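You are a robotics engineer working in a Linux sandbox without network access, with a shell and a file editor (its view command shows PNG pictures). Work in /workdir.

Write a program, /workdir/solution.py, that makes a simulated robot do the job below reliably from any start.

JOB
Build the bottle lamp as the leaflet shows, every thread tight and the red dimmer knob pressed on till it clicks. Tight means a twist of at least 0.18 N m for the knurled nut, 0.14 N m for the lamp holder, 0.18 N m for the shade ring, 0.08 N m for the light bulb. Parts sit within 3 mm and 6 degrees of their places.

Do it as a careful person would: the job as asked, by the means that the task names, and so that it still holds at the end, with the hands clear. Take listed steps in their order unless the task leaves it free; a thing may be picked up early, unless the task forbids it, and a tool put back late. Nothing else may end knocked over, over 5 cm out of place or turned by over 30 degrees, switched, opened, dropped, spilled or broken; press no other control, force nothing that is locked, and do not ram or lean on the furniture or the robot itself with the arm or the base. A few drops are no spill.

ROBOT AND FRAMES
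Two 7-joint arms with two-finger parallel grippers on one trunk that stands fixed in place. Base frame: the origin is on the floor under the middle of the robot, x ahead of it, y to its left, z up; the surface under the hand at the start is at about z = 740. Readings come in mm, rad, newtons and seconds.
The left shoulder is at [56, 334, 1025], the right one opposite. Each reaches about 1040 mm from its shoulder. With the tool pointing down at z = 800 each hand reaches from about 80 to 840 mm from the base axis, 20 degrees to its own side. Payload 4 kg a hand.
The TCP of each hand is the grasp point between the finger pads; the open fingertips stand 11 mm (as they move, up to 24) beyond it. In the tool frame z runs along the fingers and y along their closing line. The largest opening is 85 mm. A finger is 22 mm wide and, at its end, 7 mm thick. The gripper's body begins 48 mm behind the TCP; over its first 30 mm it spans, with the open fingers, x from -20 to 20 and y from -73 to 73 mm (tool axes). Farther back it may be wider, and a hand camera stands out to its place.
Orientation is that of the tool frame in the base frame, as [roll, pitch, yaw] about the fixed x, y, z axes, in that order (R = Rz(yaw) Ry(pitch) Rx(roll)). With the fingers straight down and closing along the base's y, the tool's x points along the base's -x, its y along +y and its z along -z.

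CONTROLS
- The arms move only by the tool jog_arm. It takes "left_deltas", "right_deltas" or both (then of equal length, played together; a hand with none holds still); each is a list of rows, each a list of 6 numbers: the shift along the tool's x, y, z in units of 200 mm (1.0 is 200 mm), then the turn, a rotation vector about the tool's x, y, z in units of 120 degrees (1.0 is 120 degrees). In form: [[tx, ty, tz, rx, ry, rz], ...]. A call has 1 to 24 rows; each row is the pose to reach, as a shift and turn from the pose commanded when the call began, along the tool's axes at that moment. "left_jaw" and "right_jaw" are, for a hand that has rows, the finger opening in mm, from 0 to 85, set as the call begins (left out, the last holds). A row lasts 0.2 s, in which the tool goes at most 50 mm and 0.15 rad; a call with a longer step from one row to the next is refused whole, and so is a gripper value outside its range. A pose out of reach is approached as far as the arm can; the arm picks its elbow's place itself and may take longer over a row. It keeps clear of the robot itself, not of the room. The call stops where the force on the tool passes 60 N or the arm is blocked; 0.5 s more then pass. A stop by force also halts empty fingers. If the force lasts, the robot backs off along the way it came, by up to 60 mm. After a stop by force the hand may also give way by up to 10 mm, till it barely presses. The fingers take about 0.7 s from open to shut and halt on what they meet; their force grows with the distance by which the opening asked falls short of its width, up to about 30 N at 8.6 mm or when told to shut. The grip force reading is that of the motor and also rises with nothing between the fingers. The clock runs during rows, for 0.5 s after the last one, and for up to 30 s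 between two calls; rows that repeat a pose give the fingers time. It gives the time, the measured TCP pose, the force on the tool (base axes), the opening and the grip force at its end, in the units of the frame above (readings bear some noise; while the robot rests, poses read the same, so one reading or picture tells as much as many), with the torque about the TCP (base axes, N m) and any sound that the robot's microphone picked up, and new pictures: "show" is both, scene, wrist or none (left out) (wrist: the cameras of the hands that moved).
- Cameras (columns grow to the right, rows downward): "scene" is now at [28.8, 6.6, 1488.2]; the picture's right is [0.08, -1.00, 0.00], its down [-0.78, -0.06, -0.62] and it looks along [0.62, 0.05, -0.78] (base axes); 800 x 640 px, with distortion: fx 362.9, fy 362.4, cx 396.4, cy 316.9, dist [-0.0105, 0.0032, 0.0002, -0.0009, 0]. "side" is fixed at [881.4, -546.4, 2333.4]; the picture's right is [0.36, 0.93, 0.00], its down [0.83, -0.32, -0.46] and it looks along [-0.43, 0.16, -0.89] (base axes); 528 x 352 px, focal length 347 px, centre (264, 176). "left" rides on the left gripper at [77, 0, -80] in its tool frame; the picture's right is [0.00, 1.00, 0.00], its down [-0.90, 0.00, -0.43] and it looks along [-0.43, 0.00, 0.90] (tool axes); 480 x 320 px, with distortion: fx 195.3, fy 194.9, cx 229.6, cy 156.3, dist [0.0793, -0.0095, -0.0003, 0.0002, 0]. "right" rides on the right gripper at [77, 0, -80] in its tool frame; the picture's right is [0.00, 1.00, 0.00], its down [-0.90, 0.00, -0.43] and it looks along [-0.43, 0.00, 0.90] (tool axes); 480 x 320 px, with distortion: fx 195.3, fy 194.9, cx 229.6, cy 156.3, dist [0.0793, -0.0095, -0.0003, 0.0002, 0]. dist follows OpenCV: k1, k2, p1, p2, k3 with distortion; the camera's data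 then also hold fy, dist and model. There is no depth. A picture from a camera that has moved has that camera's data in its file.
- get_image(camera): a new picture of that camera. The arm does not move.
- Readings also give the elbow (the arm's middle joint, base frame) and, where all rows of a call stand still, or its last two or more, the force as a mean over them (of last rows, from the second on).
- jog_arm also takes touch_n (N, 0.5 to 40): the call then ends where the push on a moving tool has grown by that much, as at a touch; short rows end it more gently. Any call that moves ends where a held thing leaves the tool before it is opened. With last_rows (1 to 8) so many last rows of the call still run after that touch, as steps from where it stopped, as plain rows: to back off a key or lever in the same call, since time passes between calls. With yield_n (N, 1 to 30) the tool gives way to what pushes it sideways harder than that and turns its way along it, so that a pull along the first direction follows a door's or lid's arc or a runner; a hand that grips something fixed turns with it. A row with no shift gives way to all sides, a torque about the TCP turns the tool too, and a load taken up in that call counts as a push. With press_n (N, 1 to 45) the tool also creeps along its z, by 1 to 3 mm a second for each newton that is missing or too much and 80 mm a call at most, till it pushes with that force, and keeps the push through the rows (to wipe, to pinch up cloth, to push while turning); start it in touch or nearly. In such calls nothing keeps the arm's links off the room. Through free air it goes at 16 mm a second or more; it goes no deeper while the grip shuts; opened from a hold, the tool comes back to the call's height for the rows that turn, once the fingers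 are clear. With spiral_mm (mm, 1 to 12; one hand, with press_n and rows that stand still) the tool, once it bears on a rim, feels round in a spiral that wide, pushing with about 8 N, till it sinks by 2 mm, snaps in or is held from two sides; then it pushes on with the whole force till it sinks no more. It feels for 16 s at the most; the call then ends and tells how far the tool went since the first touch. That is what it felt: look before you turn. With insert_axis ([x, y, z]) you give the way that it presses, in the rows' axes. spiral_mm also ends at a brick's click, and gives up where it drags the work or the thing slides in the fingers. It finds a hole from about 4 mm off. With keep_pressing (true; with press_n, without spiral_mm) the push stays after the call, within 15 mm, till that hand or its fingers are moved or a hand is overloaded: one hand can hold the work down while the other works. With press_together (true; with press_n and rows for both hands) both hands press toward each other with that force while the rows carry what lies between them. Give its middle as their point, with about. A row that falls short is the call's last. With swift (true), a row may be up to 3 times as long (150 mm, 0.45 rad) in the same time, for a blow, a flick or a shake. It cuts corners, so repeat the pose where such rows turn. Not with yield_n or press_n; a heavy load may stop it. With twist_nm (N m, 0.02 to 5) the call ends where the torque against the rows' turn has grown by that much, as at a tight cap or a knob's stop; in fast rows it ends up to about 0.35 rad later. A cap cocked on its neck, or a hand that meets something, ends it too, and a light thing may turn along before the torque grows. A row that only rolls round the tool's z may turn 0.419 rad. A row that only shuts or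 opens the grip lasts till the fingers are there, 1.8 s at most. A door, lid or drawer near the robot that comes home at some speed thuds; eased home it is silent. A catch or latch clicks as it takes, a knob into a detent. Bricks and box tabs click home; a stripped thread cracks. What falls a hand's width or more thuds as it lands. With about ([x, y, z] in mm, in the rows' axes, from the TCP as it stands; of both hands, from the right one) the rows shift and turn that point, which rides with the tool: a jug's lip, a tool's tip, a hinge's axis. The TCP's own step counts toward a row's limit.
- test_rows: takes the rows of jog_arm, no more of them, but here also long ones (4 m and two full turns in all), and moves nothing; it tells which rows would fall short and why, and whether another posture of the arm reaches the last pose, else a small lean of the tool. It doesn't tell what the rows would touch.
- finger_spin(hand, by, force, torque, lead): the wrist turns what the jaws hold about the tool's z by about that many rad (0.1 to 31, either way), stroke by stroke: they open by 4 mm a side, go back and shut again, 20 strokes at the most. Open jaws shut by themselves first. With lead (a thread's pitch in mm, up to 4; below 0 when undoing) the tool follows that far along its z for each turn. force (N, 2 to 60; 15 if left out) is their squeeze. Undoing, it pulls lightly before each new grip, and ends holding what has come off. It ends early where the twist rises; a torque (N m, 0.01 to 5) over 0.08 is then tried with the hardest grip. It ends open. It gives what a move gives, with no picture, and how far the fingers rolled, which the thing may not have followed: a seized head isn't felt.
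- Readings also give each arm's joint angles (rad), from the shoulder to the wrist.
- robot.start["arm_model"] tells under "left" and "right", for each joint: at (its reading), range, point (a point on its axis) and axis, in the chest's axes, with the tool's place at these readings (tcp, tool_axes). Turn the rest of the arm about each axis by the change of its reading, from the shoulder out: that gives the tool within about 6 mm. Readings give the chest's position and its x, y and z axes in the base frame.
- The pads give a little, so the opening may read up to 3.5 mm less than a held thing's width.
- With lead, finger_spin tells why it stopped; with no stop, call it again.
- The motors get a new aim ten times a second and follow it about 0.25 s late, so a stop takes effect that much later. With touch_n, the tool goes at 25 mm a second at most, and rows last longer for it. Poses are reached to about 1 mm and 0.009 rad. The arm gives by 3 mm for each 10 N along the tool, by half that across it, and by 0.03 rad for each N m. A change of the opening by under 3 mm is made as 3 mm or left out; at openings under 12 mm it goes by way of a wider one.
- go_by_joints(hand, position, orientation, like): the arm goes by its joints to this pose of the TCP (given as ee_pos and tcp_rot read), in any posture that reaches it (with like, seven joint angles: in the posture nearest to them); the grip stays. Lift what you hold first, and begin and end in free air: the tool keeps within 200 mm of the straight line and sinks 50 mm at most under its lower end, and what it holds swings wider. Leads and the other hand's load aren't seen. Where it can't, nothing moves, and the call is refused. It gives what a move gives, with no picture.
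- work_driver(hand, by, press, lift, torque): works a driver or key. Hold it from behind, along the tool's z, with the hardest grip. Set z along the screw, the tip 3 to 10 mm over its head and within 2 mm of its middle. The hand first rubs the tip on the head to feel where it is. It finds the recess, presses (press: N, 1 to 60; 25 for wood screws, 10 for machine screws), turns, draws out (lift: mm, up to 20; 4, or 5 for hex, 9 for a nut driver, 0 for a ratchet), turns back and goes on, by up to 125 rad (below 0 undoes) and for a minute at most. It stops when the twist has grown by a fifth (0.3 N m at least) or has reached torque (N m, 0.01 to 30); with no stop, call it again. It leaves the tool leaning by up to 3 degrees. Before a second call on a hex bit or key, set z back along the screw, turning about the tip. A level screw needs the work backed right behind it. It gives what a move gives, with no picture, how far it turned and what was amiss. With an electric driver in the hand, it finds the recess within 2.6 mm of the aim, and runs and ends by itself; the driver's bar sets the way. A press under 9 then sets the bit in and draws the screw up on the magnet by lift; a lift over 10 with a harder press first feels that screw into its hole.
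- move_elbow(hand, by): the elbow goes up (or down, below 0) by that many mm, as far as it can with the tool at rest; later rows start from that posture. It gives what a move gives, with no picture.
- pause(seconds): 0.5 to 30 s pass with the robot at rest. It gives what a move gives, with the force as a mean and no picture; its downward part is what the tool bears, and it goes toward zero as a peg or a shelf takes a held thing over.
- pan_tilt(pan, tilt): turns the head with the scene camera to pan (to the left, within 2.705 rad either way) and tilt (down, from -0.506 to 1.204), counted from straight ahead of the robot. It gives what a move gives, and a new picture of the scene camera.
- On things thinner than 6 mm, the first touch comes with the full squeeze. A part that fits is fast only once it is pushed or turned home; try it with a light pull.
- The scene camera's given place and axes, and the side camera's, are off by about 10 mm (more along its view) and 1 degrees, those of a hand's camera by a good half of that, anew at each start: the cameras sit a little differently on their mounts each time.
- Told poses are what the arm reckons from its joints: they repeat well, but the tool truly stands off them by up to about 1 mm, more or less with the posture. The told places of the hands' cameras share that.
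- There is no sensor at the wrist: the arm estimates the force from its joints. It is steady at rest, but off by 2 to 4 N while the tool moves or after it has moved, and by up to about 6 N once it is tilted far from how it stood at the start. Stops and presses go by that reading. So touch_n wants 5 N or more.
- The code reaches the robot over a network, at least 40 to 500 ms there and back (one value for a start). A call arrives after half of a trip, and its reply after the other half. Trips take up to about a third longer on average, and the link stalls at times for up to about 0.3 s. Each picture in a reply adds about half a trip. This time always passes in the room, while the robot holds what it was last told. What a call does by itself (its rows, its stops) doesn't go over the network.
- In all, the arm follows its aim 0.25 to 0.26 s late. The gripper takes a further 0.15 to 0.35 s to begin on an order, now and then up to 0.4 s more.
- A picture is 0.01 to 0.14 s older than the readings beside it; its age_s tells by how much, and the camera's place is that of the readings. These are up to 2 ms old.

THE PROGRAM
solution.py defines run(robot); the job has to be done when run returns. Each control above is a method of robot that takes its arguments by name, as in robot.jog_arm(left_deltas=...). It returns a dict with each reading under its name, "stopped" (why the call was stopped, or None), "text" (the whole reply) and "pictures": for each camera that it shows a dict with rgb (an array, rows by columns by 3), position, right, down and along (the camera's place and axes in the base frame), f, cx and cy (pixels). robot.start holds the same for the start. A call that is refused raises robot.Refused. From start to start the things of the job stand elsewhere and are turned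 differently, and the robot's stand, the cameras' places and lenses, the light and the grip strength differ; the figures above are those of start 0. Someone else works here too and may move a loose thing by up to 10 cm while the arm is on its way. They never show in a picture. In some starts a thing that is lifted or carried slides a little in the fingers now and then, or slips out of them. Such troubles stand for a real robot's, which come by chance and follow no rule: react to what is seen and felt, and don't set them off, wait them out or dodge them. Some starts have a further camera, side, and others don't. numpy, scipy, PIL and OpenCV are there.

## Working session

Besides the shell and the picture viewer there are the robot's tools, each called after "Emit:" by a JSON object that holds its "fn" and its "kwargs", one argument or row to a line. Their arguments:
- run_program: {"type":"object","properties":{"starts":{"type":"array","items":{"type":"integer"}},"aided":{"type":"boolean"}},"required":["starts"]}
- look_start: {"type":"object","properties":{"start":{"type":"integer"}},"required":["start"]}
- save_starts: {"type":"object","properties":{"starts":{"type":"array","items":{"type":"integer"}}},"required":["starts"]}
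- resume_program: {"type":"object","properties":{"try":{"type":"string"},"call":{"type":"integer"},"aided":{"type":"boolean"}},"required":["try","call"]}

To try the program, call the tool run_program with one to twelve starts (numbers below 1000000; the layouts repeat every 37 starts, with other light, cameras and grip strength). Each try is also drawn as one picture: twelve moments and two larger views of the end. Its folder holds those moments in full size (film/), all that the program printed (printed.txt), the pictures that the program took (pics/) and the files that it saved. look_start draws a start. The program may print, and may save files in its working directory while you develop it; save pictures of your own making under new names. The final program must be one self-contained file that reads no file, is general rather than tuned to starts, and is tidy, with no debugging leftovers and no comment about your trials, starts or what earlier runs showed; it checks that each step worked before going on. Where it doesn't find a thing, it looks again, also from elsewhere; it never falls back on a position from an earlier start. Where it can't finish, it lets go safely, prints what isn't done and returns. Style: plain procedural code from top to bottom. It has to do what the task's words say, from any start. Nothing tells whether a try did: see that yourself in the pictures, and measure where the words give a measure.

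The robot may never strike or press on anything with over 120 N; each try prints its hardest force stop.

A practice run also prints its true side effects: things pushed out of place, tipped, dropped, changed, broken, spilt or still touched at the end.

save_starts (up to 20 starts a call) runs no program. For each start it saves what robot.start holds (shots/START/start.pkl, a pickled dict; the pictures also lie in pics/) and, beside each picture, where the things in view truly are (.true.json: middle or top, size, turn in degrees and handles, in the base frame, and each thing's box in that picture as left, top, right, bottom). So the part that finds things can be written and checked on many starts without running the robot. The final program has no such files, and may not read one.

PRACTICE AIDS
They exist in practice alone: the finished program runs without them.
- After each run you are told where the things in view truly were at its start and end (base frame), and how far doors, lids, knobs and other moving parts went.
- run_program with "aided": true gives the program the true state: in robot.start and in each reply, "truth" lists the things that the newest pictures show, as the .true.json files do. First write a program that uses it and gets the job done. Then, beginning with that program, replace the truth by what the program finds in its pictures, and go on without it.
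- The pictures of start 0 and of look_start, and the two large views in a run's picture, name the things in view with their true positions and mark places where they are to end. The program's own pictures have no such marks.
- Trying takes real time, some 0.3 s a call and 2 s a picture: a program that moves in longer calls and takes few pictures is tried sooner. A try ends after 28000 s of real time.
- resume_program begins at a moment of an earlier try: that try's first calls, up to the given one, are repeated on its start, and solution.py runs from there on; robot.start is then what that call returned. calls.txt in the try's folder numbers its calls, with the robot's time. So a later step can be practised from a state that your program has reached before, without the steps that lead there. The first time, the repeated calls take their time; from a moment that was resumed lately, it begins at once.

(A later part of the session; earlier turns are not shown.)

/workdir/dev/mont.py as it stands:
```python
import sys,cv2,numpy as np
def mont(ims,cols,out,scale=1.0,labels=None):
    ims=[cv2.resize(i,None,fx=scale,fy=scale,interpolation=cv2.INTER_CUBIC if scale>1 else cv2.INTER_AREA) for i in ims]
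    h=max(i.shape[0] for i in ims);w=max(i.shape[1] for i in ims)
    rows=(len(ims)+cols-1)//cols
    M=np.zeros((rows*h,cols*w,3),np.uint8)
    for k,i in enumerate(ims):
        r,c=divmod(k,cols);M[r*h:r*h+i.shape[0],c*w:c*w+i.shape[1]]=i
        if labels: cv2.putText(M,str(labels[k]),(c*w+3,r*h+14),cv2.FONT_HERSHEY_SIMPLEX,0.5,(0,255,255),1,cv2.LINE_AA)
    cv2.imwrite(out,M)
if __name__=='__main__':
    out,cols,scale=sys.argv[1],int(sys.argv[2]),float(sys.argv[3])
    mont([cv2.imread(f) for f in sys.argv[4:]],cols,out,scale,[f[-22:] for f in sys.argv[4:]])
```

View /workdir/tmp/a.png

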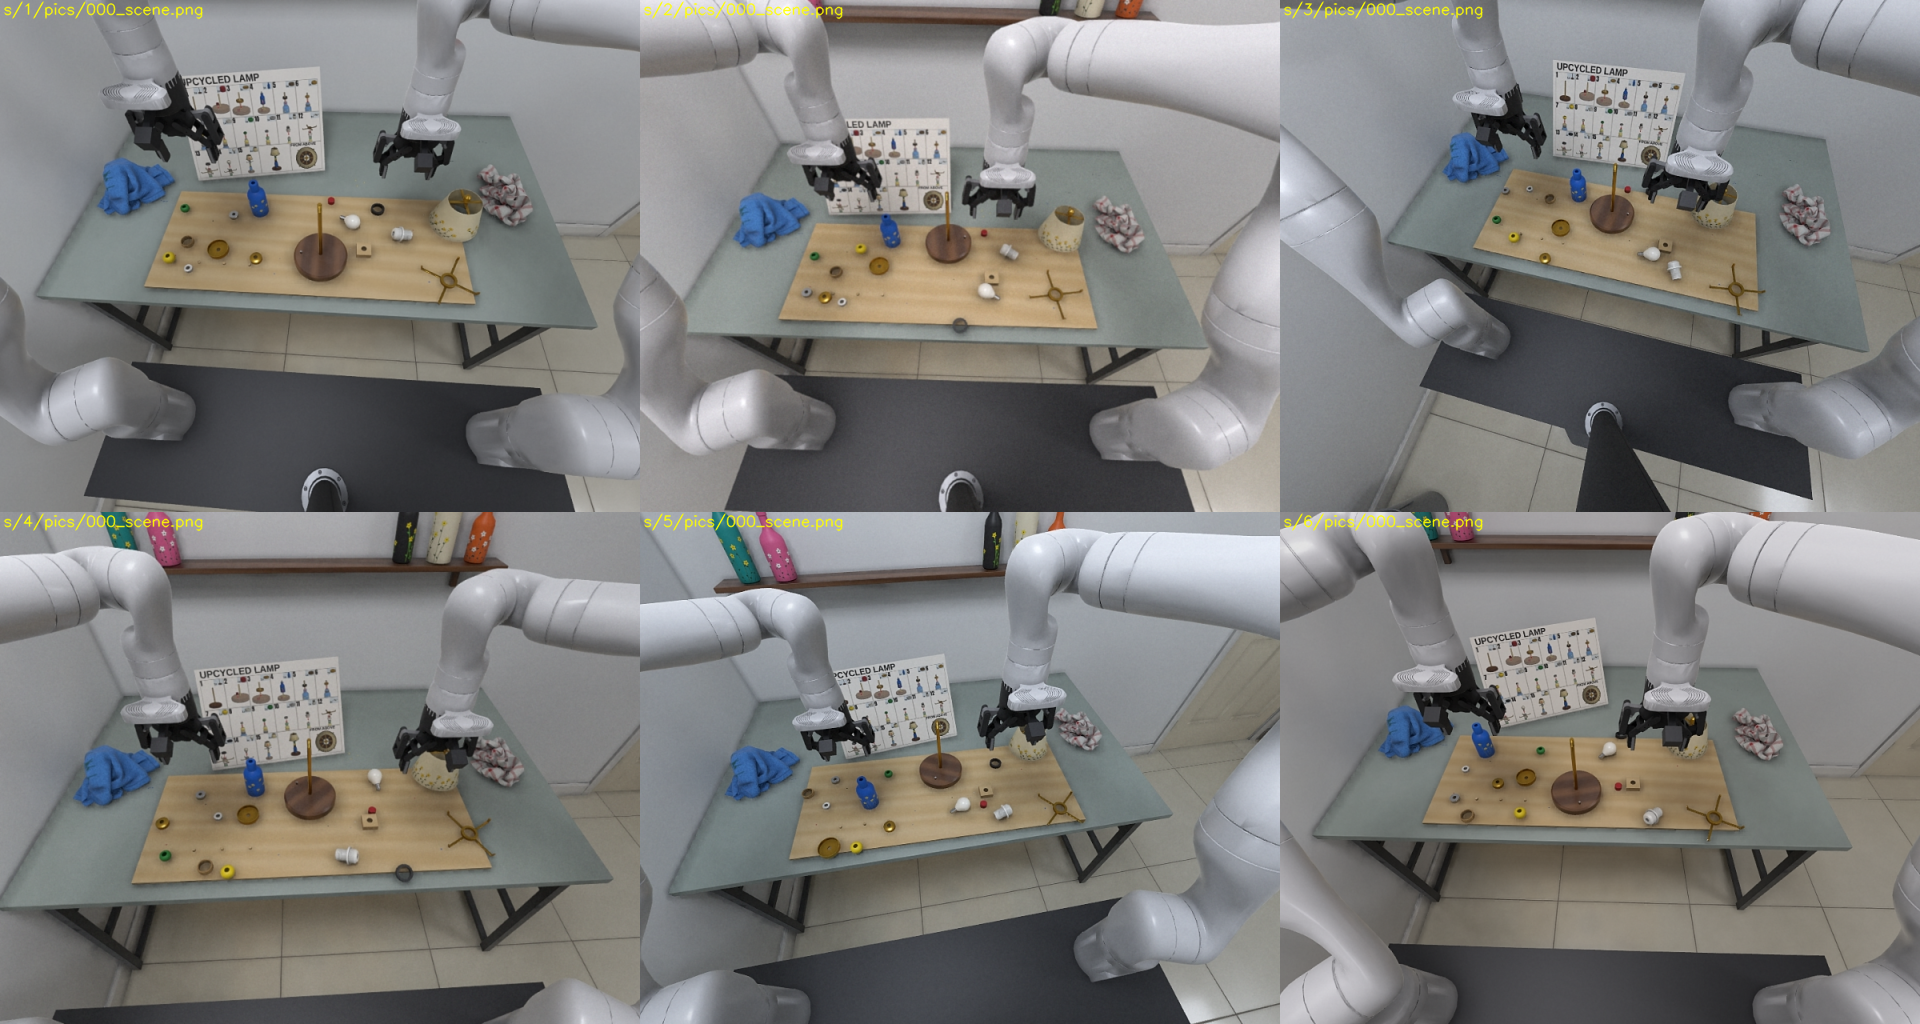

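View /workdir/tmp/b.png

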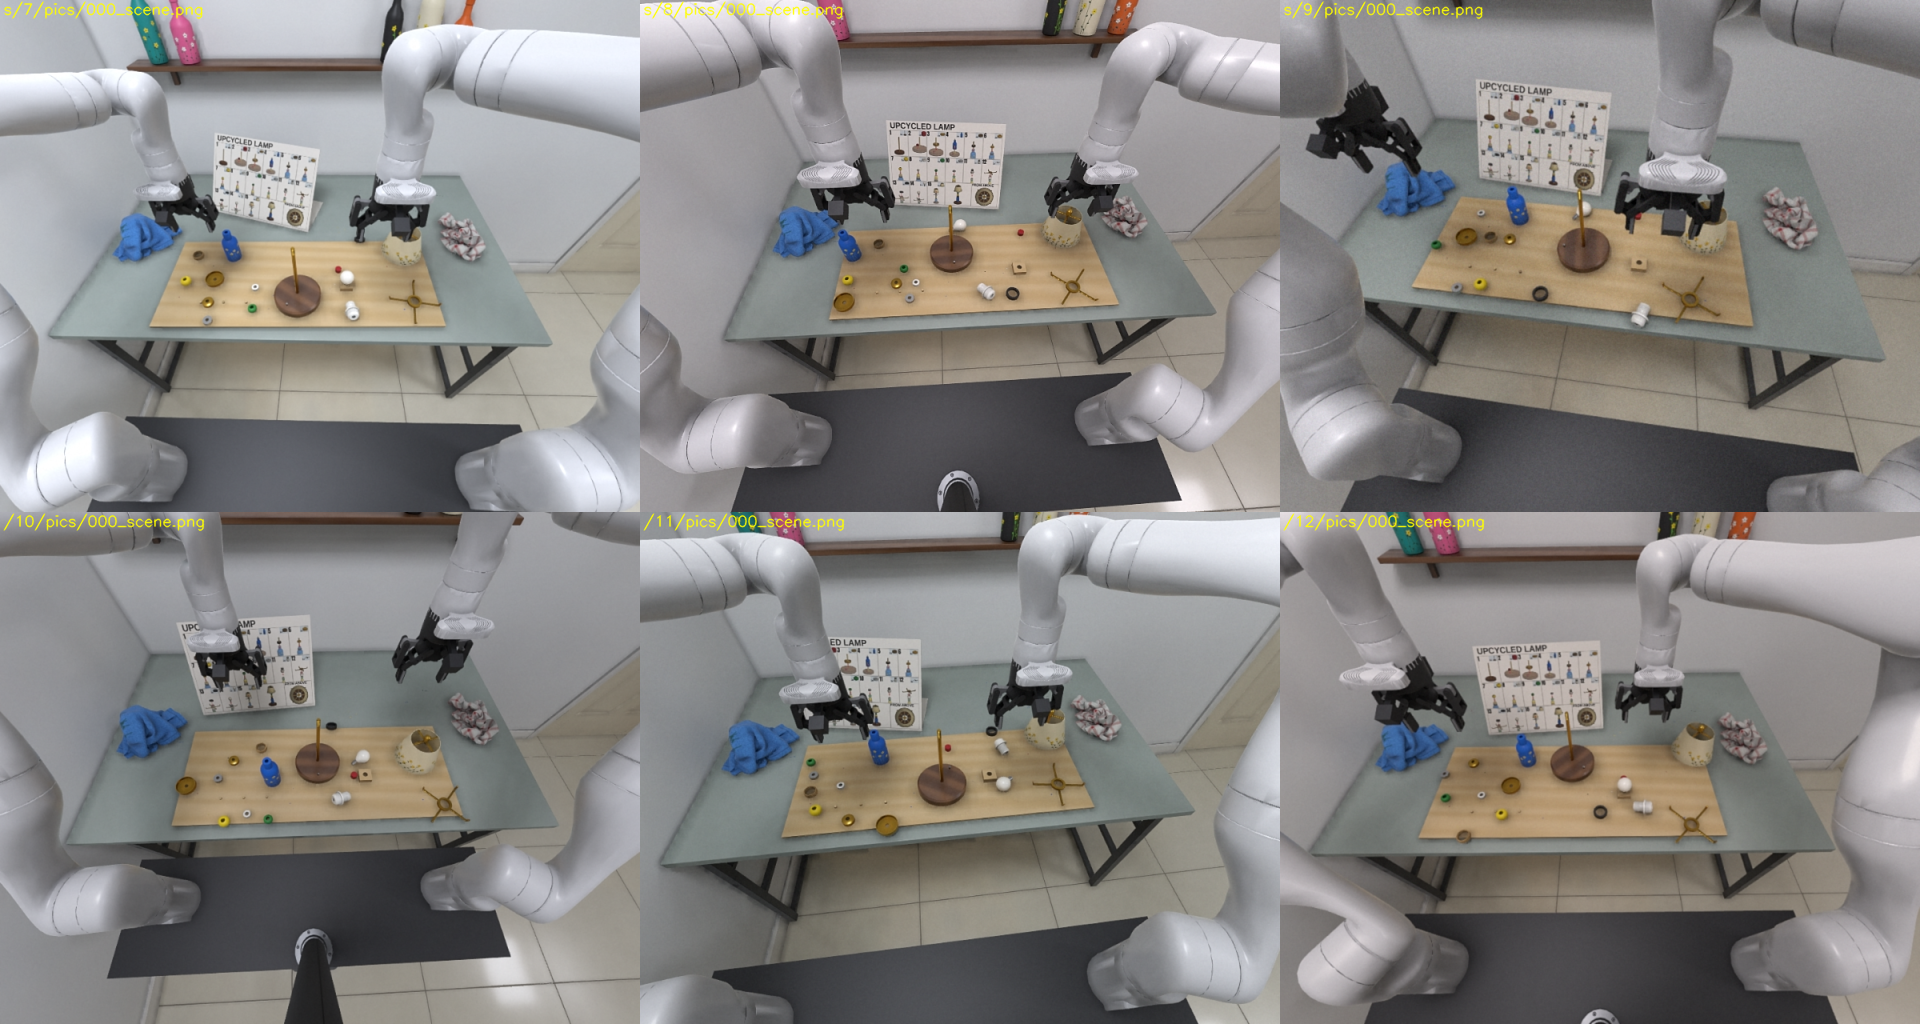

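Emit:
{"fn": "save_starts", "kwargs": {
  "starts": [20,21,22,23,24,25,26,27,28,29,30,31,32,33,34,35,36]
}}

```text
shots/20: start.pkl, pics/000_scene.true.json, pics/000_right.true.json, pics/000_left.true.json, pics/000_side.true.json
shots/21: start.pkl, pics/000_scene.true.json, pics/000_right.true.json, pics/000_left.true.json, pics/000_side.true.json
shots/22: start.pkl, pics/000_scene.true.json, pics/000_right.true.json, pics/000_left.true.json, pics/000_side.true.json
shots/23: start.pkl, pics/000_scene.true.json, pics/000_right.true.json, pics/000_left.true.json, pics/000_side.true.json
shots/24: start.pkl, pics/000_scene.true.json, pics/000_right.true.json, pics/000_left.true.json, pics/000_side.true.json
shots/25: start.pkl, pics/000_scene.true.json, pics/000_right.true.json, pics/000_left.true.json, pics/000_side.true.json
shots/26: start.pkl, pics/000_scene.true.json, pics/000_right.true.json, pics/000_left.true.json, pics/000_side.true.json
shots/27: start.pkl, pics/000_scene.true.json, pics/000_right.true.json, pics/000_left.true.json, pics/000_side.true.json
shots/28: start.pkl, pics/000_scene.true.json, pics/000_right.true.json, pics/000_left.true.json, pics/000_side.true.json
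shots/29: start.pkl, pics/000_scene.true.json, pics/000_right.true.json, pics/000_left.true.json, pics/000_side.true.json
shots/30: start.pkl, pics/000_scene.true.json, pics/000_right.true.json, pics/000_left.true.json, pics/000_side.true.json
shots/31: start.pkl, pics/000_scene.true.json, pics/000_right.true.json, pics/000_left.true.json, pics/000_side.true.json
shots/32: start.pkl, pics/000_scene.true.json, pics/000_right.true.json, pics/000_left.true.json, pics/000_side.true.json
shots/33: start.pkl, pics/000_scene.true.json, pics/000_right.true.json, pics/000_left.true.json, pics/000_side.true.json
shots/34: start.pkl, pics/000_scene.true.json, pics/000_right.true.json, pics/000_left.true.json, pics/000_side.true.json
shots/35: start.pkl, pics/000_scene.true.json, pics/000_right.true.json, pics/000_left.true.json, pics/000_side.true.json
shots/36: start.pkl, pics/000_scene.true.json, pics/000_right.true.json, pics/000_left.true.json, pics/000_side.true.json
```

```bash
cd /workdir; cat > dev/truth.py <<'E'
import json,glob,numpy as np
def truth(s):
    d={}
    for f in sorted(glob.glob(f'/workdir/shots/{s}/pics/*.true.json')):
        for t in json.load(open(f))['things']: d[t['name']]=t
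    return d
E
python3 - <<'E'
import sys;sys.path.insert(0,'dev')
from truth import *
import pickle
A={}
for s in range(37):
    d=truth(s)
    for n,t in d.items(): A.setdefault(n,[]).append((s,t))
for n,L in A.items():
    c=np.array([t['centre'] for s,t in L]); 
    print(n,len(L),c.min(0),c.max(0),set(tuple(t['size']) for s,t in L),'tilts',[(s,t['tilt']) for s,t in L if t['tilt']!=0 and n!='lamp holder'] , sorted(set(t['tilt'] for s,t in L)) if n=='lamp holder' else '')
for s in range(37):
    st=pickle.load(open(f'shots/{s}/start.pkl','rb'))
    d=truth(s)
    b=d.get('lamp project board')
    print(s,st['left_ee_pos'],st['right_ee_pos'],st['head pan, tilt'],list(st['pictures'])[3:],b and (b['centre'],b['yaw']),d['lamp foot']['centre'][:2], round(st['pictures']['left']['f']),round(st['pictures']['scene']['f']))
print(A['lamp leaflet'])
E
```

```text
lamp foot 37 [357. -58. 863.] [687. 157. 863.] {(144.0, 144.0, 229.0)} tilts [] 
brass foot cup 37 [325.  85. 755.] [693. 530. 755.] {(60.0, 60.0, 13.0)} tilts [] 
drilled bottle 37 [390. 116. 809.] [722. 484. 809.] {(52.0, 52.0, 120.0)} tilts [] 
twine collar 37 [323. 160. 756.] [711. 543. 756.] {(37.0, 37.0, 14.0)} tilts [] 
brass neck cap 37 [265. 107. 755.] [717. 503. 755.] {(34.0, 34.0, 13.0)} tilts [] 
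yellow wooden bead 37 [257. 178. 760.] [665. 493. 760.] {(32.0, 30.0, 22.0)} tilts [] 
white spacer 37 [272. 103. 750.] [673. 536. 754.] {(22.0, 21.0, 10.0)} tilts [(22, 90)] 
green wooden bead 37 [259. 122. 758.] [719. 539. 758.] {(27.0, 26.0, 18.0)} tilts [] 
shade carrier 37 [ 288. -434.  755.] [ 582. -155.  755.] {(115.0, 115.0, 13.0)} tilts [] 
lamp shade 37 [ 464. -435.  805.] [ 771. -202.  807.] {(140.0, 140.0, 116.0)} tilts [(2, 6), (4, 7), (12, 6), (14, 6), (18, 6), (22, 6), (24, 6), (26, 6), (29, 6), (33, 6)] 
knurled nut 37 [254.  81. 754.] [662. 508. 754.] {(27.0, 26.0, 11.0)} tilts [] 
lamp holder 37 [ 236. -270.  759.] [805.  95. 775.] {(42.0, 42.0, 52.0)} tilts [] [0, 82, 104, 109, 118, 122]
shade ring 37 [ 296. -248.  752.] [802. 212. 755.] {(40.0, 40.0, 12.0)} tilts [(2, 26), (3, 27), (4, 23), (6, 19), (7, 26), (10, 23), (19, 25), (26, 19), (29, 23), (33, 24), (34, 25)] 
light bulb 37 [ 385. -248.  763.] [797. 154. 783.] {(42.0, 42.0, 69.0)} tilts [(1, 71), (2, 71), (3, 72), (4, 71), (5, 71), (6, 72), (8, 71), (9, 72), (10, 71), (11, 71), (13, 71), (14, 93), (15, 99), (16, 72), (17, 58), (18, 72), (19, 93), (20, 72), (21, 72), (22, 71), (23, 71), (24, 59), (25, 72), (26, 72), (27, 72), (28, 59), (29, 72), (30, 72), (31, 71), (32, 72), (33, 71), (34, 71), (35, 71), (36, 72)] 
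dimmer knob 37 [ 394. -263.  757.] [777. 134. 757.] {(21.0, 21.0, 16.0)} tilts [] 
lamp project board 34 [419. -78. 752.] [628. 125. 752.] {(860.0, 340.0, 25.0)} tilts [] 
lamp leaflet 3 [770. 148. 873.] [794. 188. 873.] {(420.0, 193.0, 265.0)} tilts [] 
0 [444.5, 313.5, 1072.0] [533.6, -101.5, 1014.7] [0.077, 0.899] ['side'] ([619.0, 84.0, 752.0], -90.0) [562.0, 79.0] 195 363
1 [465.9, 279.3, 1096.7] [525.3, -139.9, 1014.6] [0.065, 1.035] ['side'] ([522.0, 72.0, 752.0], -90.0) [462.0, 39.0] 195 388
2 [478.7, 257.9, 1041.5] [456.0, -59.7, 1020.9] [0.023, 0.963] ['side'] ([472.0, 72.0, 752.0], -90.0) [563.0, 53.0] 195 363
3 [438.0, 322.1, 1050.5] [373.5, -44.0, 1052.7] [0.229, 1.115] ['side'] ([472.0, 72.0, 752.0], -90.0) [519.0, 106.0] 195 338
4 [502.5, 206.5, 1053.5] [482.2, -252.1, 1029.1] [-0.056, 0.803] ['side'] ([572.0, -28.0, 752.0], -90.0) [630.0, -23.0] 195 423
5 [515.6, 172.6, 1014.9] [417.2, -193.2, 1088.0] [-0.157, 0.866] ['side'] ([564.0, -37.0, 752.0], -91.0) [640.0, -55.0] 195 356
6 [474.0, 266.6, 1084.5] [450.9, -89.8, 1074.7] [0.045, 0.881] ['side'] ([622.0, 72.0, 752.0], -90.0) [557.0, 86.0] 195 390
7 [534.7, 327.6, 1010.6] [441.9, -127.4, 1079.1] [0.009, 0.857] ['side'] ([569.0, 75.0, 752.0], -89.0) [497.0, 75.0] 195 351
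8 [426.0, 173.5, 1084.5] [456.9, -295.2, 1045.3] [-0.058, 0.92] ['side'] ([522.0, -78.0, 752.0], -90.0) [562.0, -13.0] 195 345
9 [447.5, 439.1, 1105.1] [373.9, -42.8, 1093.3] [0.131, 0.922] ['side'] ([572.0, 122.0, 752.0], -90.0) [569.0, 125.0] 195 410
10 [517.8, 164.4, 1028.0] [478.3, -258.6, 1074.1] [-0.042, 1.038] ['side'] None [442.0, -28.0] 195 308
11 [515.5, 172.5, 1034.7] [503.2, -205.7, 1048.1] [-0.117, 0.874] ['side'] ([622.0, -28.0, 752.0], -90.0) [571.0, -33.0] 195 381
12 [437.2, 323.0, 1093.5] [531.2, -114.7, 1024.5] [0.014, 0.916] ['side'] ([522.0, 72.0, 752.0], -90.0) [605.0, 83.0] 195 353
13 [499.7, 213.8, 1023.9] [497.0, -221.1, 1061.1] [0.066, 0.824] ['side'] ([522.0, 22.0, 752.0], -90.0) [537.0, 49.0] 195 335
14 [488.4, 237.9, 1021.0] [444.8, -116.1, 1098.7] [-0.134, 0.819] ['side'] ([572.0, 22.0, 752.0], -90.0) [557.0, 8.0] 195 311
15 [504.6, 372.5, 1013.9] [526.3, -134.5, 1014.7] [0.115, 0.86] ['side'] ([622.0, 122.0, 752.0], -90.0) [599.0, 136.0] 195 410
16 [445.0, 114.5, 1085.4] [415.9, -196.5, 1093.8] [-0.087, 0.96] ['side'] ([528.0, -30.0, 752.0], -90.0) [548.0, -30.0] 195 315
17 [448.0, 104.4, 1075.6] [450.3, -303.1, 1067.1] [0.0, 0.97] ['side'] ([519.0, -17.0, 752.0], -89.0) [458.0, -33.0] 195 326
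18 [492.9, 229.1, 1037.3] [528.0, -128.1, 1017.5] [0.155, 0.846] ['side'] ([467.0, 72.0, 752.0], -90.0) [486.0, 49.0] 195 336
19 [512.5, 361.9, 1036.4] [449.2, -95.6, 1106.6] [0.049, 0.925] ['side'] ([572.0, 72.0, 752.0], -90.0) [538.0, 72.0] 195 354
20 [485.6, 243.9, 1005.1] [448.6, -100.9, 1034.2] [-0.007, 0.991] ['side'] ([472.0, 29.0, 752.0], -90.0) [468.0, 50.0] 195 426
21 [494.0, 226.6, 1023.1] [517.7, -167.5, 1035.1] [-0.14, 0.881] ['side'] ([622.0, -28.0, 752.0], -90.0) [633.0, -42.0] 195 312
22 [466.9, 278.1, 1086.9] [443.6, -122.9, 1093.7] [0.045, 0.958] ['side'] ([522.0, 72.0, 752.0], -90.0) [504.0, 55.0] 195 426
23 [453.4, 366.0, 1047.2] [453.3, -76.2, 1069.6] [0.164, 0.846] ['side'] ([572.0, 122.0, 752.0], -90.0) [592.0, 122.0] 195 366
24 [479.1, 256.6, 1070.7] [484.8, -246.3, 1076.8] [-0.145, 1.038] ['side'] ([419.0, 10.0, 752.0], -91.0) [467.0, 47.0] 195 323
25 [446.4, 310.3, 1089.3] [531.9, -111.8, 1002.9] [0.066, 0.899] ['side'] ([572.0, 122.0, 752.0], -90.0) [610.0, 105.0] 195 310
26 [427.8, 335.7, 1093.1] [453.4, -73.3, 1102.4] [0.138, 0.874] ['side'] ([622.0, 122.0, 752.0], -90.0) [558.0, 92.0] 195 357
27 [436.0, 324.6, 1092.9] [524.9, -140.2, 1014.8] [0.105, 0.997] ['side'] ([472.0, 72.0, 752.0], -90.0) [474.0, 92.0] 195 325
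28 [514.6, 173.4, 1041.7] [509.2, -189.2, 1007.1] [-0.08, 0.941] ['side'] ([525.0, -75.0, 752.0], -90.0) [598.0, -58.0] 195 313
29 [511.7, 183.1, 1010.8] [483.1, -248.8, 1018.1] [-0.08, 0.922] ['side'] None [492.0, -28.0] 195 310
30 [482.1, 321.8, 1013.6] [424.6, -176.0, 1075.7] [-0.169, 1.08] ['side'] None [357.0, 33.0] 195 330
31 [463.0, 284.5, 1026.2] [447.9, -103.7, 1084.2] [0.031, 0.888] ['side'] ([572.0, 22.0, 752.0], -90.0) [667.0, 25.0] 195 320
32 [507.2, 397.2, 1058.6] [375.2, -32.6, 1061.2] [0.047, 0.948] ['side'] ([516.0, 72.0, 752.0], -90.0) [536.0, 71.0] 195 377
33 [438.5, 321.9, 1085.0] [441.1, -130.8, 1093.3] [0.154, 0.892] ['side'] ([572.0, 72.0, 752.0], -90.0) [675.0, 85.0] 195 339
34 [539.2, 307.0, 1018.4] [445.2, -117.0, 1073.9] [-0.091, 0.785] ['side'] ([570.0, 32.0, 752.0], -90.0) [687.0, 39.0] 195 353
35 [409.7, 209.7, 1086.0] [451.0, -89.9, 1057.1] [0.103, 0.958] ['side'] ([522.0, 72.0, 752.0], -90.0) [542.0, 72.0] 195 325
36 [437.1, 322.8, 1067.8] [451.0, -89.4, 1052.7] [0.161, 0.874] ['side'] ([628.0, 125.0, 752.0], -89.0) [539.0, 157.0] 195 415
[(10, {'name': 'lamp leaflet', 'centre': [785.0, 188.0, 873.0], 'size': [420.0, 193.0, 265.0], 'yaw': -85.0, 'tilt': 0, 'foot_top_z': [740.0, 1005.0], 'box': [434, 115, 498, 164]}), (29, {'name': 'lamp leaflet', 'centre': [794.0, 148.0, 873.0], 'size': [420.0, 193.0, 265.0], 'yaw': -100.0, 'tilt': 0, 'foot_top_z': [740.0, 1005.0], 'box': [433, 135, 474, 190]}), (30, {'name': 'lamp leaflet', 'centre': [770.0, 150.0, 873.0], 'size': [420.0, 193.0, 265.0], 'yaw': -74.0, 'tilt': 0, 'foot_top_z': [740.0, 1005.0], 'box': [451, 141, 518, 203]})]
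```

```bash
cd /workdir; cat > dev/cam.py <<'E'
import numpy as np,cv2,pickle,json
def project(p,P):
    P=np.atleast_2d(np.asarray(P,float))-np.asarray(p['position'])
    z=P@np.asarray(p['along']);x=P@np.asarray(p['right'])/z;y=P@np.asarray(p['down'])/z
    k1,k2,p1,p2,k3=p.get('dist',[0]*5)
    r2=x*x+y*y;k=1+k1*r2+k2*r2*r2+k3*r2**3
    xd=x*k+2*p1*x*y+p2*(r2+2*x*x);yd=y*k+p1*(r2+2*y*y)+2*p2*x*y
    return np.stack([p['f']*xd+p['cx'],p.get('fy',p['f'])*yd+p['cy']],1)
def loadpic(base):
    p=json.load(open(base+'.json'))
    for k in('position','right','down','along','dist'):
        if k in p:p[k]=np.array(p[k],float)
    p['rgb']=cv2.imread(base+'.png')[:,:,::-1].copy()
    return p
E
python3 - <<'E'
import sys;sys.path.insert(0,'dev')
from truth import *
from cam import *
from mont import mont
ims=[]
for s in range(37):
    p=loadpic(f'shots/{s}/pics/000_scene')
    d=truth(s); b=d.get('lamp project board'); c=b['centre'] if b else [430,20]
    xs=np.arange(c[0]+260,c[0]-260,-2.0);ys=np.arange(c[1]+480,c[1]-480,-2.0)
    X,Y=np.meshgrid(xs,ys,indexing='ij')
    uv=project(p,np.stack([X.ravel(),Y.ravel(),X.ravel()*0+755],1)).reshape(*X.shape,2).astype(np.float32)
    ims.append(cv2.remap(p['rgb'][:,:,::-1].copy(),uv[...,0],uv[...,1],cv2.INTER_CUBIC))
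mont(ims[13:37],4,'tmp/a.png',1.0,list(range(13,37)))
for s in range(37):
    d=truth(s)
    h=d['lamp holder'];b=d['light bulb']
    if h['tilt']!=104 or b['tilt'] not in(0,71,72): print(s,h['centre'],h['tilt'],h['yaw'],b['centre'],b['tilt'],b['yaw'],d.get('lamp project board',{}).get('centre'))
E
```

```text
9 [392.0, -42.0, 761.0] 82 41.0 [707.0, 154.0, 765.0] 72 114.0 [572.0, 122.0, 752.0]
14 [411.0, -33.0, 768.0] 104 94.0 [577.0, -121.0, 771.0] 93 -53.0 [572.0, 22.0, 752.0]
15 [494.0, -94.0, 768.0] 104 132.0 [797.0, -64.0, 763.0] 99 49.0 [622.0, 122.0, 752.0]
16 [347.0, 14.0, 761.0] 82 -139.0 [677.0, -49.0, 765.0] 72 -81.0 [528.0, -30.0, 752.0]
17 [411.0, -168.0, 775.0] 0 -89.0 [687.0, -58.0, 763.0] 58 15.0 [519.0, -17.0, 752.0]
19 [391.0, -58.0, 761.0] 82 -125.0 [509.0, -99.0, 771.0] 93 -126.0 [572.0, 72.0, 752.0]
20 [313.0, -43.0, 767.0] 109 174.0 [496.0, -138.0, 765.0] 72 -127.0 [472.0, 29.0, 752.0]
24 [264.0, 95.0, 768.0] 104 -115.0 [578.0, -97.0, 763.0] 59 14.0 [419.0, 10.0, 752.0]
28 [340.0, -248.0, 765.0] 122 -171.0 [689.0, -248.0, 763.0] 59 -21.0 [525.0, -75.0, 752.0]
30 [236.0, -148.0, 763.0] 118 -152.0 [519.0, -54.0, 765.0] 72 120.0 None
```

View /workdir/tmp/a.png

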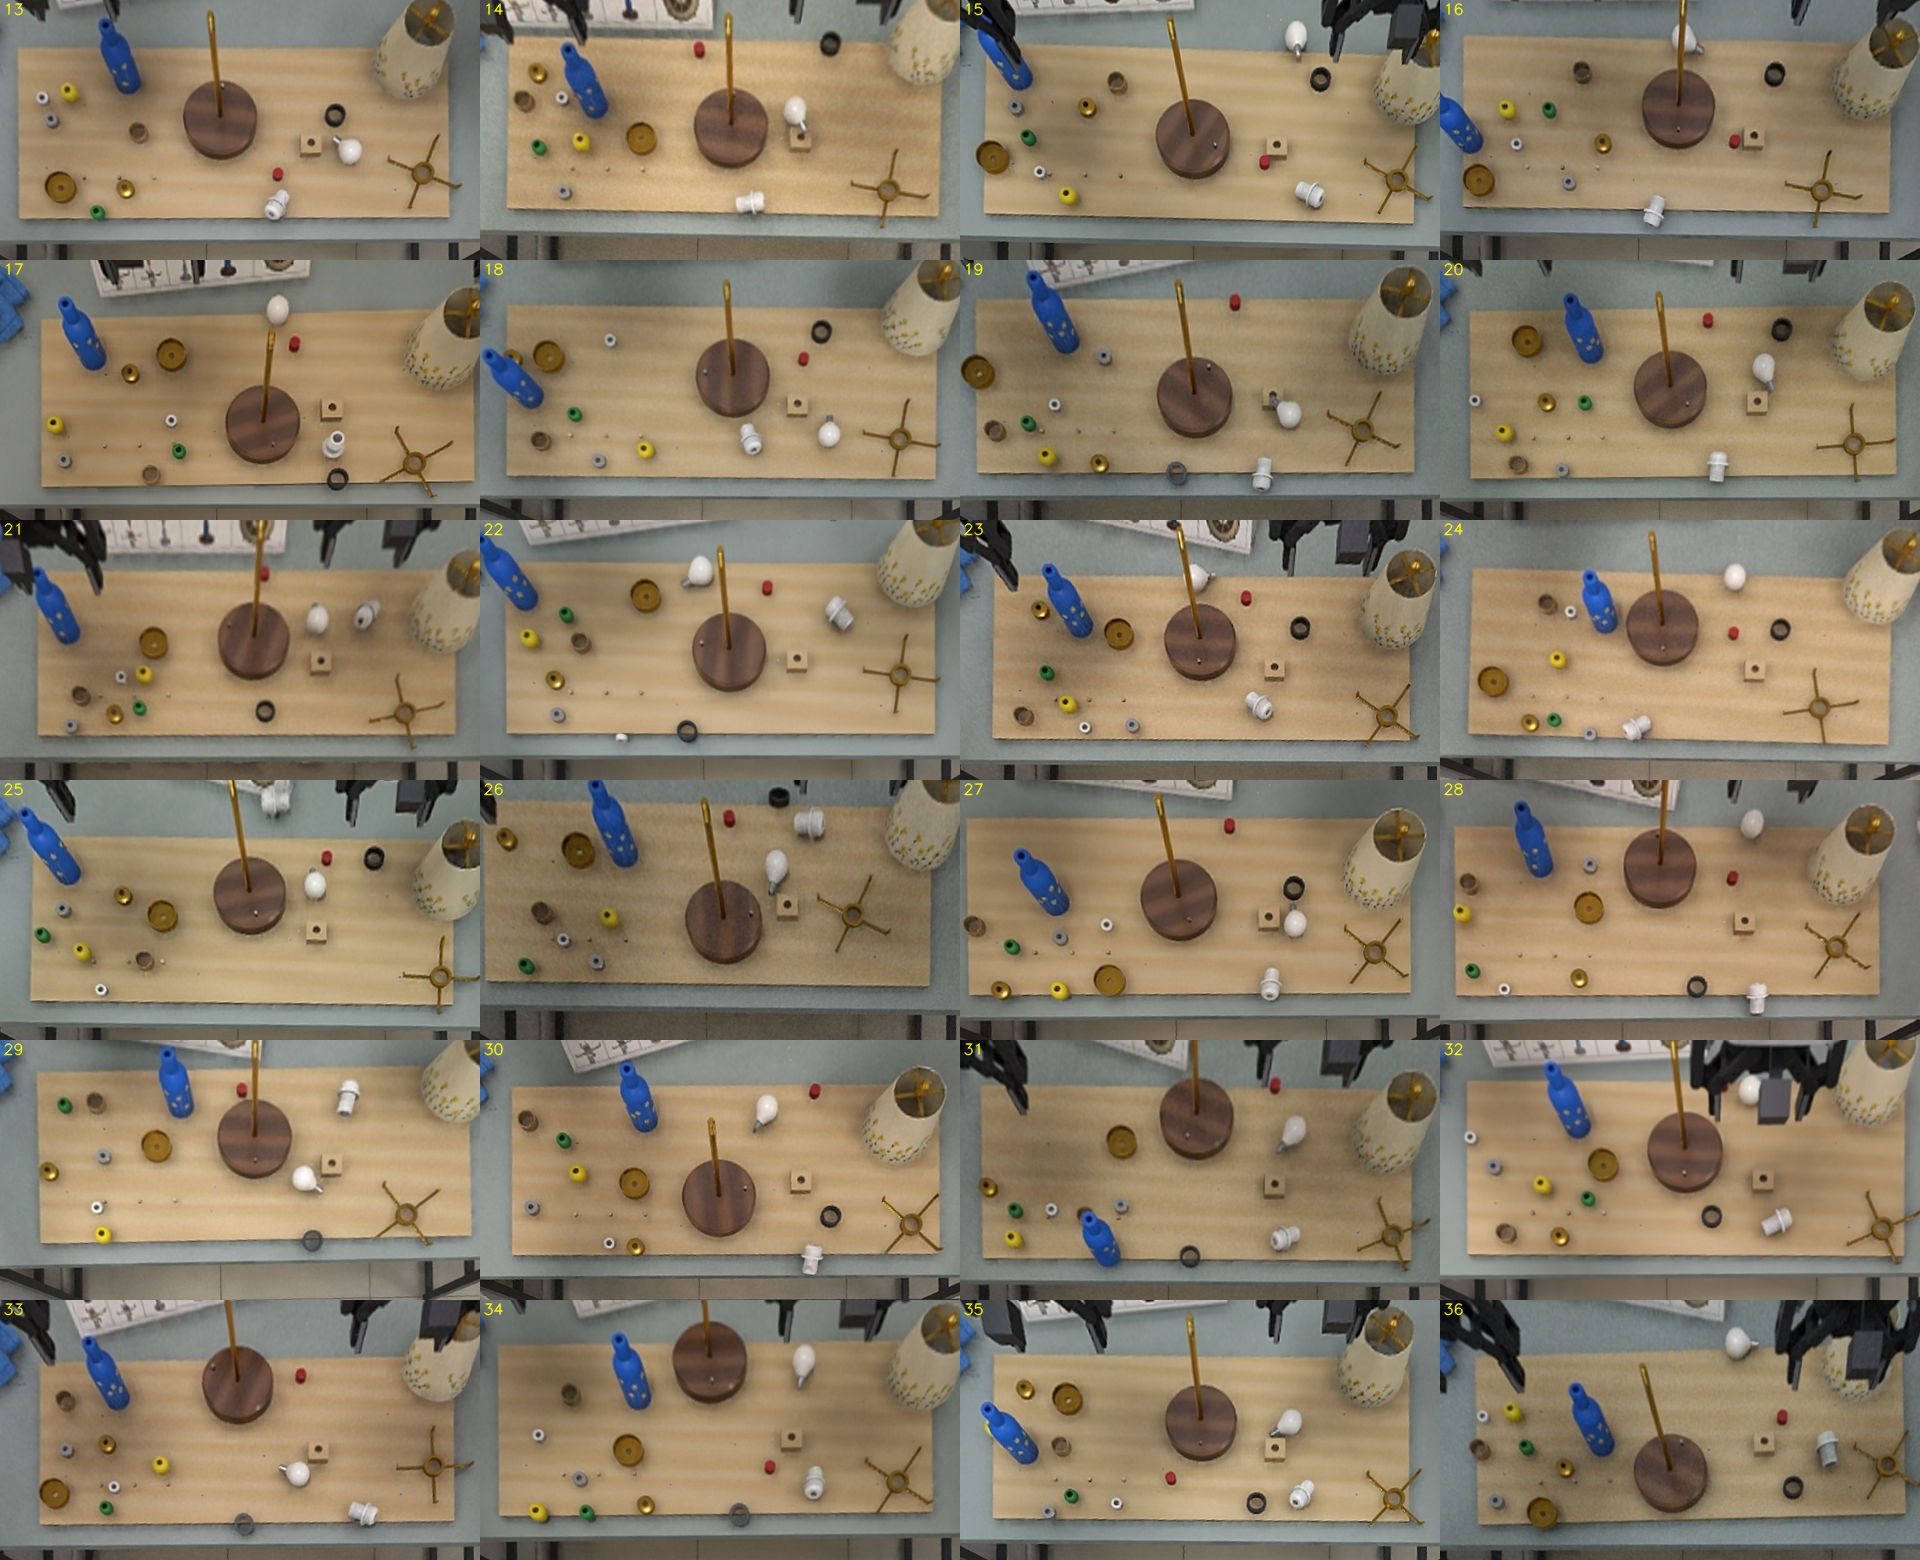

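```bash
cd /workdir; cat > dev/lib0.py <<'E'
import numpy as np, cv2, json, pickle
from scipy.spatial.transform import Rotation as Rot
S={}
def note(r):
    S['r']=r
    return r
def pose(h):
    r=S['r']
    return np.array(r[h+'_ee_pos'],float), Rot.from_euler('xyz',r[h+'_tcp_rot']).as_matrix()
def down(yaw=0.0):
    return Rot.from_euler('z',yaw).as_matrix()@np.diag([-1.,1,-1])
def rows_to(h,p,R,step=45,ang=0.14):
    p0,R0=pose(h)
    d=R0.T@(np.asarray(p,float)-p0); w=Rot.from_matrix(R0.T@R).as_rotvec()
    n=max(1,int(np.ceil(max(np.linalg.norm(d)/step,np.linalg.norm(w)/ang))))
    return [list(np.r_[d*k/n/200,w*k/n/np.radians(120)]) for k in range(1,n+1)]
def jog(h,rows,jaw=None,**kw):
    a={h+'_deltas':[[float(x) for x in r] for r in rows]}
    if jaw is not None:a[h+'_jaw']=float(jaw)
    return note(S['robot'].jog_arm(**a,**kw))
def move(h,p,R=None,jaw=None,step=45,ang=0.14,**kw):
    if R is None:R=pose(h)[1]
    while True:
        rows=rows_to(h,p,R,step,ang)
        if len(rows)<=24:
            r=jog(h,rows,jaw,**kw);break
        r=jog(h,rows[:24],jaw,**{k:v for k,v in kw.items() if k!='show'})
        if r['stopped']:break
    return r
def rep(h,tag=''):
    r=S['r']
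    print(tag,'t',r['time'],h,r[h+'_ee_pos'],r[h+'_tcp_rot'],'F',r[h+'_contact_force'],'M',r[h+'_moment'],'w',r[h+'_grip_width'],r[h+'_grip_force'],'stop',r['stopped'])
CAM_P=np.array([77.,0,-80]); _a=np.arctan2(.43,.9)
CAM_R=np.array([[0,1,0],[-np.cos(_a),0,-np.sin(_a)],[-np.sin(_a),0,np.cos(_a)]]).T
def tool_for_cam(c,along,right):
    along=np.asarray(along,float);along/=np.linalg.norm(along)
    right=np.asarray(right,float);right=right-along*(right@along);right/=np.linalg.norm(right)
    Rc=np.stack([right,np.cross(along,right),along],1)
    R=Rc@CAM_R.T
    return np.asarray(c)-R@CAM_P,R
def ray(p,uv):
    K=np.array([[p['f'],0,p['cx']],[0,p.get('fy',p['f']),p['cy']],[0,0,1]])
    n=cv2.undistortPoints(np.asarray(uv,float).reshape(-1,1,2),K,np.asarray(p.get('dist',np.zeros(5)),float)).reshape(-1,2)
    return n[:,:1]*p['right']+n[:,1:]*p['down']+p['along']
def on_plane(p,uv,z):
    d=ray(p,uv);return p['position']+d*((z-p['position'][2])/d[:,2:])
E
python3 - <<'E'
import sys;sys.path.insert(0,'dev')
from lib0 import *
from cam import *
p=loadpic('shots/0/pics/000_scene')
uv=np.array([[292,154],[437,143],[439,247],[308,259]],float)
K=np.array([[p['f'],0,p['cx']],[0,p['fy'],p['cy']],[0,0,1]])
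for H in (280,297):
  ok,rv,tv=cv2.solvePnP(np.array([[0,0,0],[420,0,0],[420,H,0],[0,H,0]],float),uv,K,p['dist'],flags=cv2.SOLVEPNP_IPPE)
  Rc=np.stack([p['right'],p['down'],p['along']],1);R=Rc@cv2.Rodrigues(rv)[0];o=p['position']+Rc@tv.ravel()
  print(o,R.T,o+R[:,1]*H)
print(on_plane(p,uv[2:],745))
E
```

```text
[ 874.85663097  326.95062961 1054.08360348] [[ 0.48690126 -0.85152415 -0.1943848 ]
 [-0.5202916  -0.10403452 -0.8476867 ]
 [ 0.70158662  0.51379888 -0.49366027]] [729.17498217 297.82096462 816.73132771]
[ 952.62780234  357.71919516 1007.81986314] [[ 0.36092019 -0.92714275 -0.10037655]
 [-0.49716516 -0.10026412 -0.8619009 ]
 [ 0.78902686  0.3609145  -0.49710163]] [804.96975109 327.94075136 751.83529526]
[[905.72099293 -58.28182762 745.        ]
 [820.76249147 333.63647638 745.        ]]
```

```bash
cd /workdir; cat dev/lib0.py > solution.py; cat >> solution.py <<'E'
def run(robot):
    S['robot']=robot;note(robot.start)
    BL=np.array([820,334,745.]);BR=np.array([906,-58,745.])
    u=(BR-BL)/np.linalg.norm(BR-BL);hz=np.array([-u[1],u[0],0]);up=hz*0.5+np.array([0,0,.866]);n=hz*.866-np.array([0,0,.5])
    move('right',[450,-350,1100]);rep('right')
    h='left'
    for v,us in((250,(200,)),(230,(60,150,240,330)),(150,(330,240,150,60)),(70,(60,150,240,330))):
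        for uu in us:
            c=BL+u*uu+up*(v if len(us)>1 else 150)-n*(150 if len(us)>1 else 260)
            p,R=tool_for_cam(c,n,-u)
            r=move(h,p,R,show='wrist');rep(h,str(p.round()))
    print(r['text'])
E
```

```text
(no output)
```

Emit:
{"fn": "run_program", "kwargs": {
  "starts": [0],
  "aided": true
}}

```text
start 0: the program ran to its end; ended at 23 s after 14 calls; force stops 0; side effects: none; picture: runs/003_start0/film.png
truly, at the start (base frame, mm): lamp foot middle [562.0, 79.0, 863.0], turned 94.0 degrees; brass foot cup middle [603.0, 310.0, 755.0], turned 179.0 degrees; drilled bottle middle [500.0, 221.0, 809.0], turned 153.0 degrees; twine collar middle [599.0, 402.0, 756.0], turned 159.0 degrees; brass neck cap middle [717.0, 232.0, 755.0], turned 148.0 degrees; yellow wooden bead middle [479.0, 404.0, 760.0], turned 124.0 degrees; white spacer middle [529.0, 446.0, 754.0], turned -73.0 degrees; green wooden bead middle [644.0, 242.0, 758.0], turned -87.0 degrees; shade carrier middle [528.0, -322.0, 755.0], turned -102.0 degrees; lamp shade middle [716.0, -273.0, 807.0], turned 76.0 degrees; knurled nut middle [478.0, 337.0, 754.0], turned -162.0 degrees; lamp holder middle [480.0, -54.0, 768.0], turned -66.0 degrees; shade ring middle [458.0, -183.0, 755.0], turned 73.0 degrees; light bulb middle [588.0, -66.0, 783.0], turned -90.0 degrees; dimmer knob middle [739.0, 95.0, 757.0], turned -136.0 degrees; lamp project board middle [619.0, 84.0, 752.0], turned -90.0 degrees
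truly, at the end (base frame, mm): lamp foot middle [562.0, 79.0, 863.0], turned 94.0 degrees; brass foot cup middle [603.0, 310.0, 755.0], turned 179.0 degrees; drilled bottle middle [500.0, 221.0, 809.0], turned 153.0 degrees; twine collar middle [599.0, 402.0, 756.0], turned 159.0 degrees; brass neck cap middle [717.0, 232.0, 755.0], turned 148.0 degrees; yellow wooden bead middle [479.0, 404.0, 760.0], turned 124.0 degrees; green wooden bead middle [644.0, 242.0, 758.0], turned -87.0 degrees; shade carrier middle [528.0, -322.0, 755.0], turned -102.0 degrees; lamp shade middle [716.0, -273.0, 807.0], turned 76.0 degrees; lamp holder middle [480.0, -54.0, 768.0], turned -66.0 degrees; shade ring middle [458.0, -183.0, 755.0], turned 73.0 degrees; light bulb middle [588.0, -66.0, 783.0], turned -90.0 degrees; dimmer knob middle [739.0, 95.0, 757.0], turned -136.0 degrees; lamp leaflet middle [997.0, 151.0, 873.0], turned -76.0 degrees; lamp project board middle [619.0, 84.0, 752.0], turned -90.0 degrees
138, 0.6, -2.92] F [1.2, 0.2, -0.8] M [0.13, 0.07, 0.08] w 85.1 0.0 stop None
[944. 208. 997.] t 8.6 left [926.9, 277.5, 996.7] [-3.136, 0.611, -2.92] F [0.8, -0.2, 0.8] M [0.23, 0.31, 0.16] w 85.1 0.2 stop None
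[963. 120. 997.] t 9.4 left [927.1, 267.6, 995.8] [-3.135, 0.612, -2.92] F [2.1, 0.5, -0.4] M [0.02, 0.21, 0.17] w 85.1 0.1 stop None
[982.  32. 997.] t 10.5 left [927.6, 258.0, 995.7] [-3.133, 0.621, -2.92] F [1.5, -1.0, -0.7] M [0.15, 0.11, 0.35] w 85.1 0.1 stop None
[943.  23. 928.] t 11.4 left [927.1, 228.3, 986.4] [-3.131, 0.623, -2.922] F [1.9, -0.7, -0.6] M [0.12, 0.22, 0.49] w 85.1 0.1 stop None
[924. 111. 928.] t 12.5 left [923.8, 189.7, 966.0] [-3.133, 0.625, -2.927] F [2.1, 0.2, 0.7] M [0.03, 0.38, 0.27] w 85.1 0.1 stop None
[905. 199. 928.] t 13.9 left [905.2, 199.9, 927.6] [3.14, 0.602, -2.929] F [2.4, 0.0, -0.2] M [0.19, 0.42, 0.27] w 85.1 0.1 stop None
[885. 287. 928.] t 15.7 left [885.6, 285.7, 926.2] [3.14, 0.599, -2.923] F [2.3, -0.8, 0.6] M [0.27, 0.3, 0.19] w 85.1 0.0 stop None
[846. 278. 858.] t 16.8 left [846.0, 278.6, 859.4] [3.14, 0.604, -2.924] F [1.3, 0.1, -0.7] M [0.02, 0.36, 0.14] w 85.1 0.0 stop None
[866. 190. 858.] t 18.8 left [865.1, 191.7, 859.5] [-3.138, 0.597, -2.923] F [1.8, 0.3, -1.9] M [0.0, 0.11, 0.24] w 85.1 0.1 stop None
[885. 103. 858.] t 20.8 left [885.1, 101.6, 856.8] [3.138, 0.604, -2.929] F [0.6, -0.4, 1.0] M [0.16, 0.16, 0.19] w 85.1 0.0 stop None
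[904.  15. 858.] t 22.4 left [893.9, 58.7, 857.4] [-3.138, 0.607, -2.927] F [1.6, 0.1, -0.2] M [-0.07, 0.25, 0.18] w 85.1 0.1 stop None
time: 22.4
left_ee_pos: [893.9, 58.7, 857.4]
left_tcp_rot: [-3.138, 0.607, -2.927]
left_contact_force: [1.6, 0.1, -0.2]
left_moment: [-0.07, 0.25, 0.18]
left_grip_width: 85.1
left_grip_force: 0.1
left_joint angles: [0.421, 1.442, -0.658, 0.061, 1.047, 1.18, 2.405]
left_elbow: [443.0, 166.0, 1083.0]
left hand out of reach, approached as far as the arm can: row 2 (row 2: joint 4 at its end (1 is at the shoulder); short by 45.0 mm and 0.0 rad)
right_ee_pos: [450.1, -349.8, 1100.0]
right_tcp_rot: [-3.141, 0.0, 3.142]
right_contact_force: [-0.1, -0.6, 0.9]
right_moment: [0.25, 0.1, 0.18]
right_grip_width: 85.1
right_grip_force: 0.1
right_joint angles: [-0.518, 0.234, -0.602, 1.461, 0.131, 1.487, 3.06]
right_elbow: [139.0, -382.0, 1435.0]
left joints allow a turn about the tool's z of: [0.524, -5.411]
chest position: [-0.1, -0.1, 1024.9]
chest axes: [[1.0, 0.0, 0.0], [0.0, 1.0, 0.0], [0.0, 0.0, 1.0]]
head pan, tilt: [0.077, 0.899]
```

```bash
cd /workdir; ls runs/003_start0 runs/003_start0/pics; cat runs/003_start0/calls.txt | cut -c1-200; python3 - <<'E'
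import cv2,glob,sys
sys.path.insert(0,'dev')
from mont import mont
fs=sorted(glob.glob('runs/003_start0/pics/*left.png'))
print(fs)
mont([cv2.imread(f)[::-1,::-1] for f in fs],4,'tmp/a.png',1.0,[f[-14:] for f in fs])
E
```

```text
runs/003_start0:
calls.txt
film
film.png
pics
printed.txt
solution.py

runs/003_start0/pics:
000_left.json
000_left.png
000_right.json
000_right.png
000_scene.json
000_scene.png
000_side.json
000_side.png
002_left.json
002_left.png
004_left.json
004_left.png
005_left.json
005_left.png
006_left.json
006_left.png
007_left.json
007_left.png
009_left.json
009_left.png
010_left.json
010_left.png
011_left.json
011_left.png
012_left.json
012_left.png
014_left.json
014_left.png
015_left.json
015_left.png
016_left.json
016_left.png
018_left.json
018_left.png
1 2.8 s jog_arm
2 5.4 s jog_arm
3 7.5 s jog_arm
4 8.6 s jog_arm
5 9.4 s jog_arm
6 10.5 s jog_arm
7 11.4 s jog_arm
8 12.5 s jog_arm
9 13.9 s jog_arm
10 15.7 s jog_arm
11 16.8 s jog_arm
12 18.8 s jog_arm
13 20.8 s jog_arm
14 22.4 s jog_arm
['runs/003_start0/pics/000_left.png', 'runs/003_start0/pics/002_left.png', 'runs/003_start0/pics/004_left.png', 'runs/003_start0/pics/005_left.png', 'runs/003_start0/pics/006_left.png', 'runs/003_start0/pics/007_left.png', 'runs/003_start0/pics/009_left.png', 'runs/003_start0/pics/010_left.png', 'runs/003_start0/pics/011_left.png', 'runs/003_start0/pics/012_left.png', 'runs/003_start0/pics/014_left.png', 'runs/003_start0/pics/015_left.png', 'runs/003_start0/pics/016_left.png', 'runs/003_start0/pics/018_left.png']
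```

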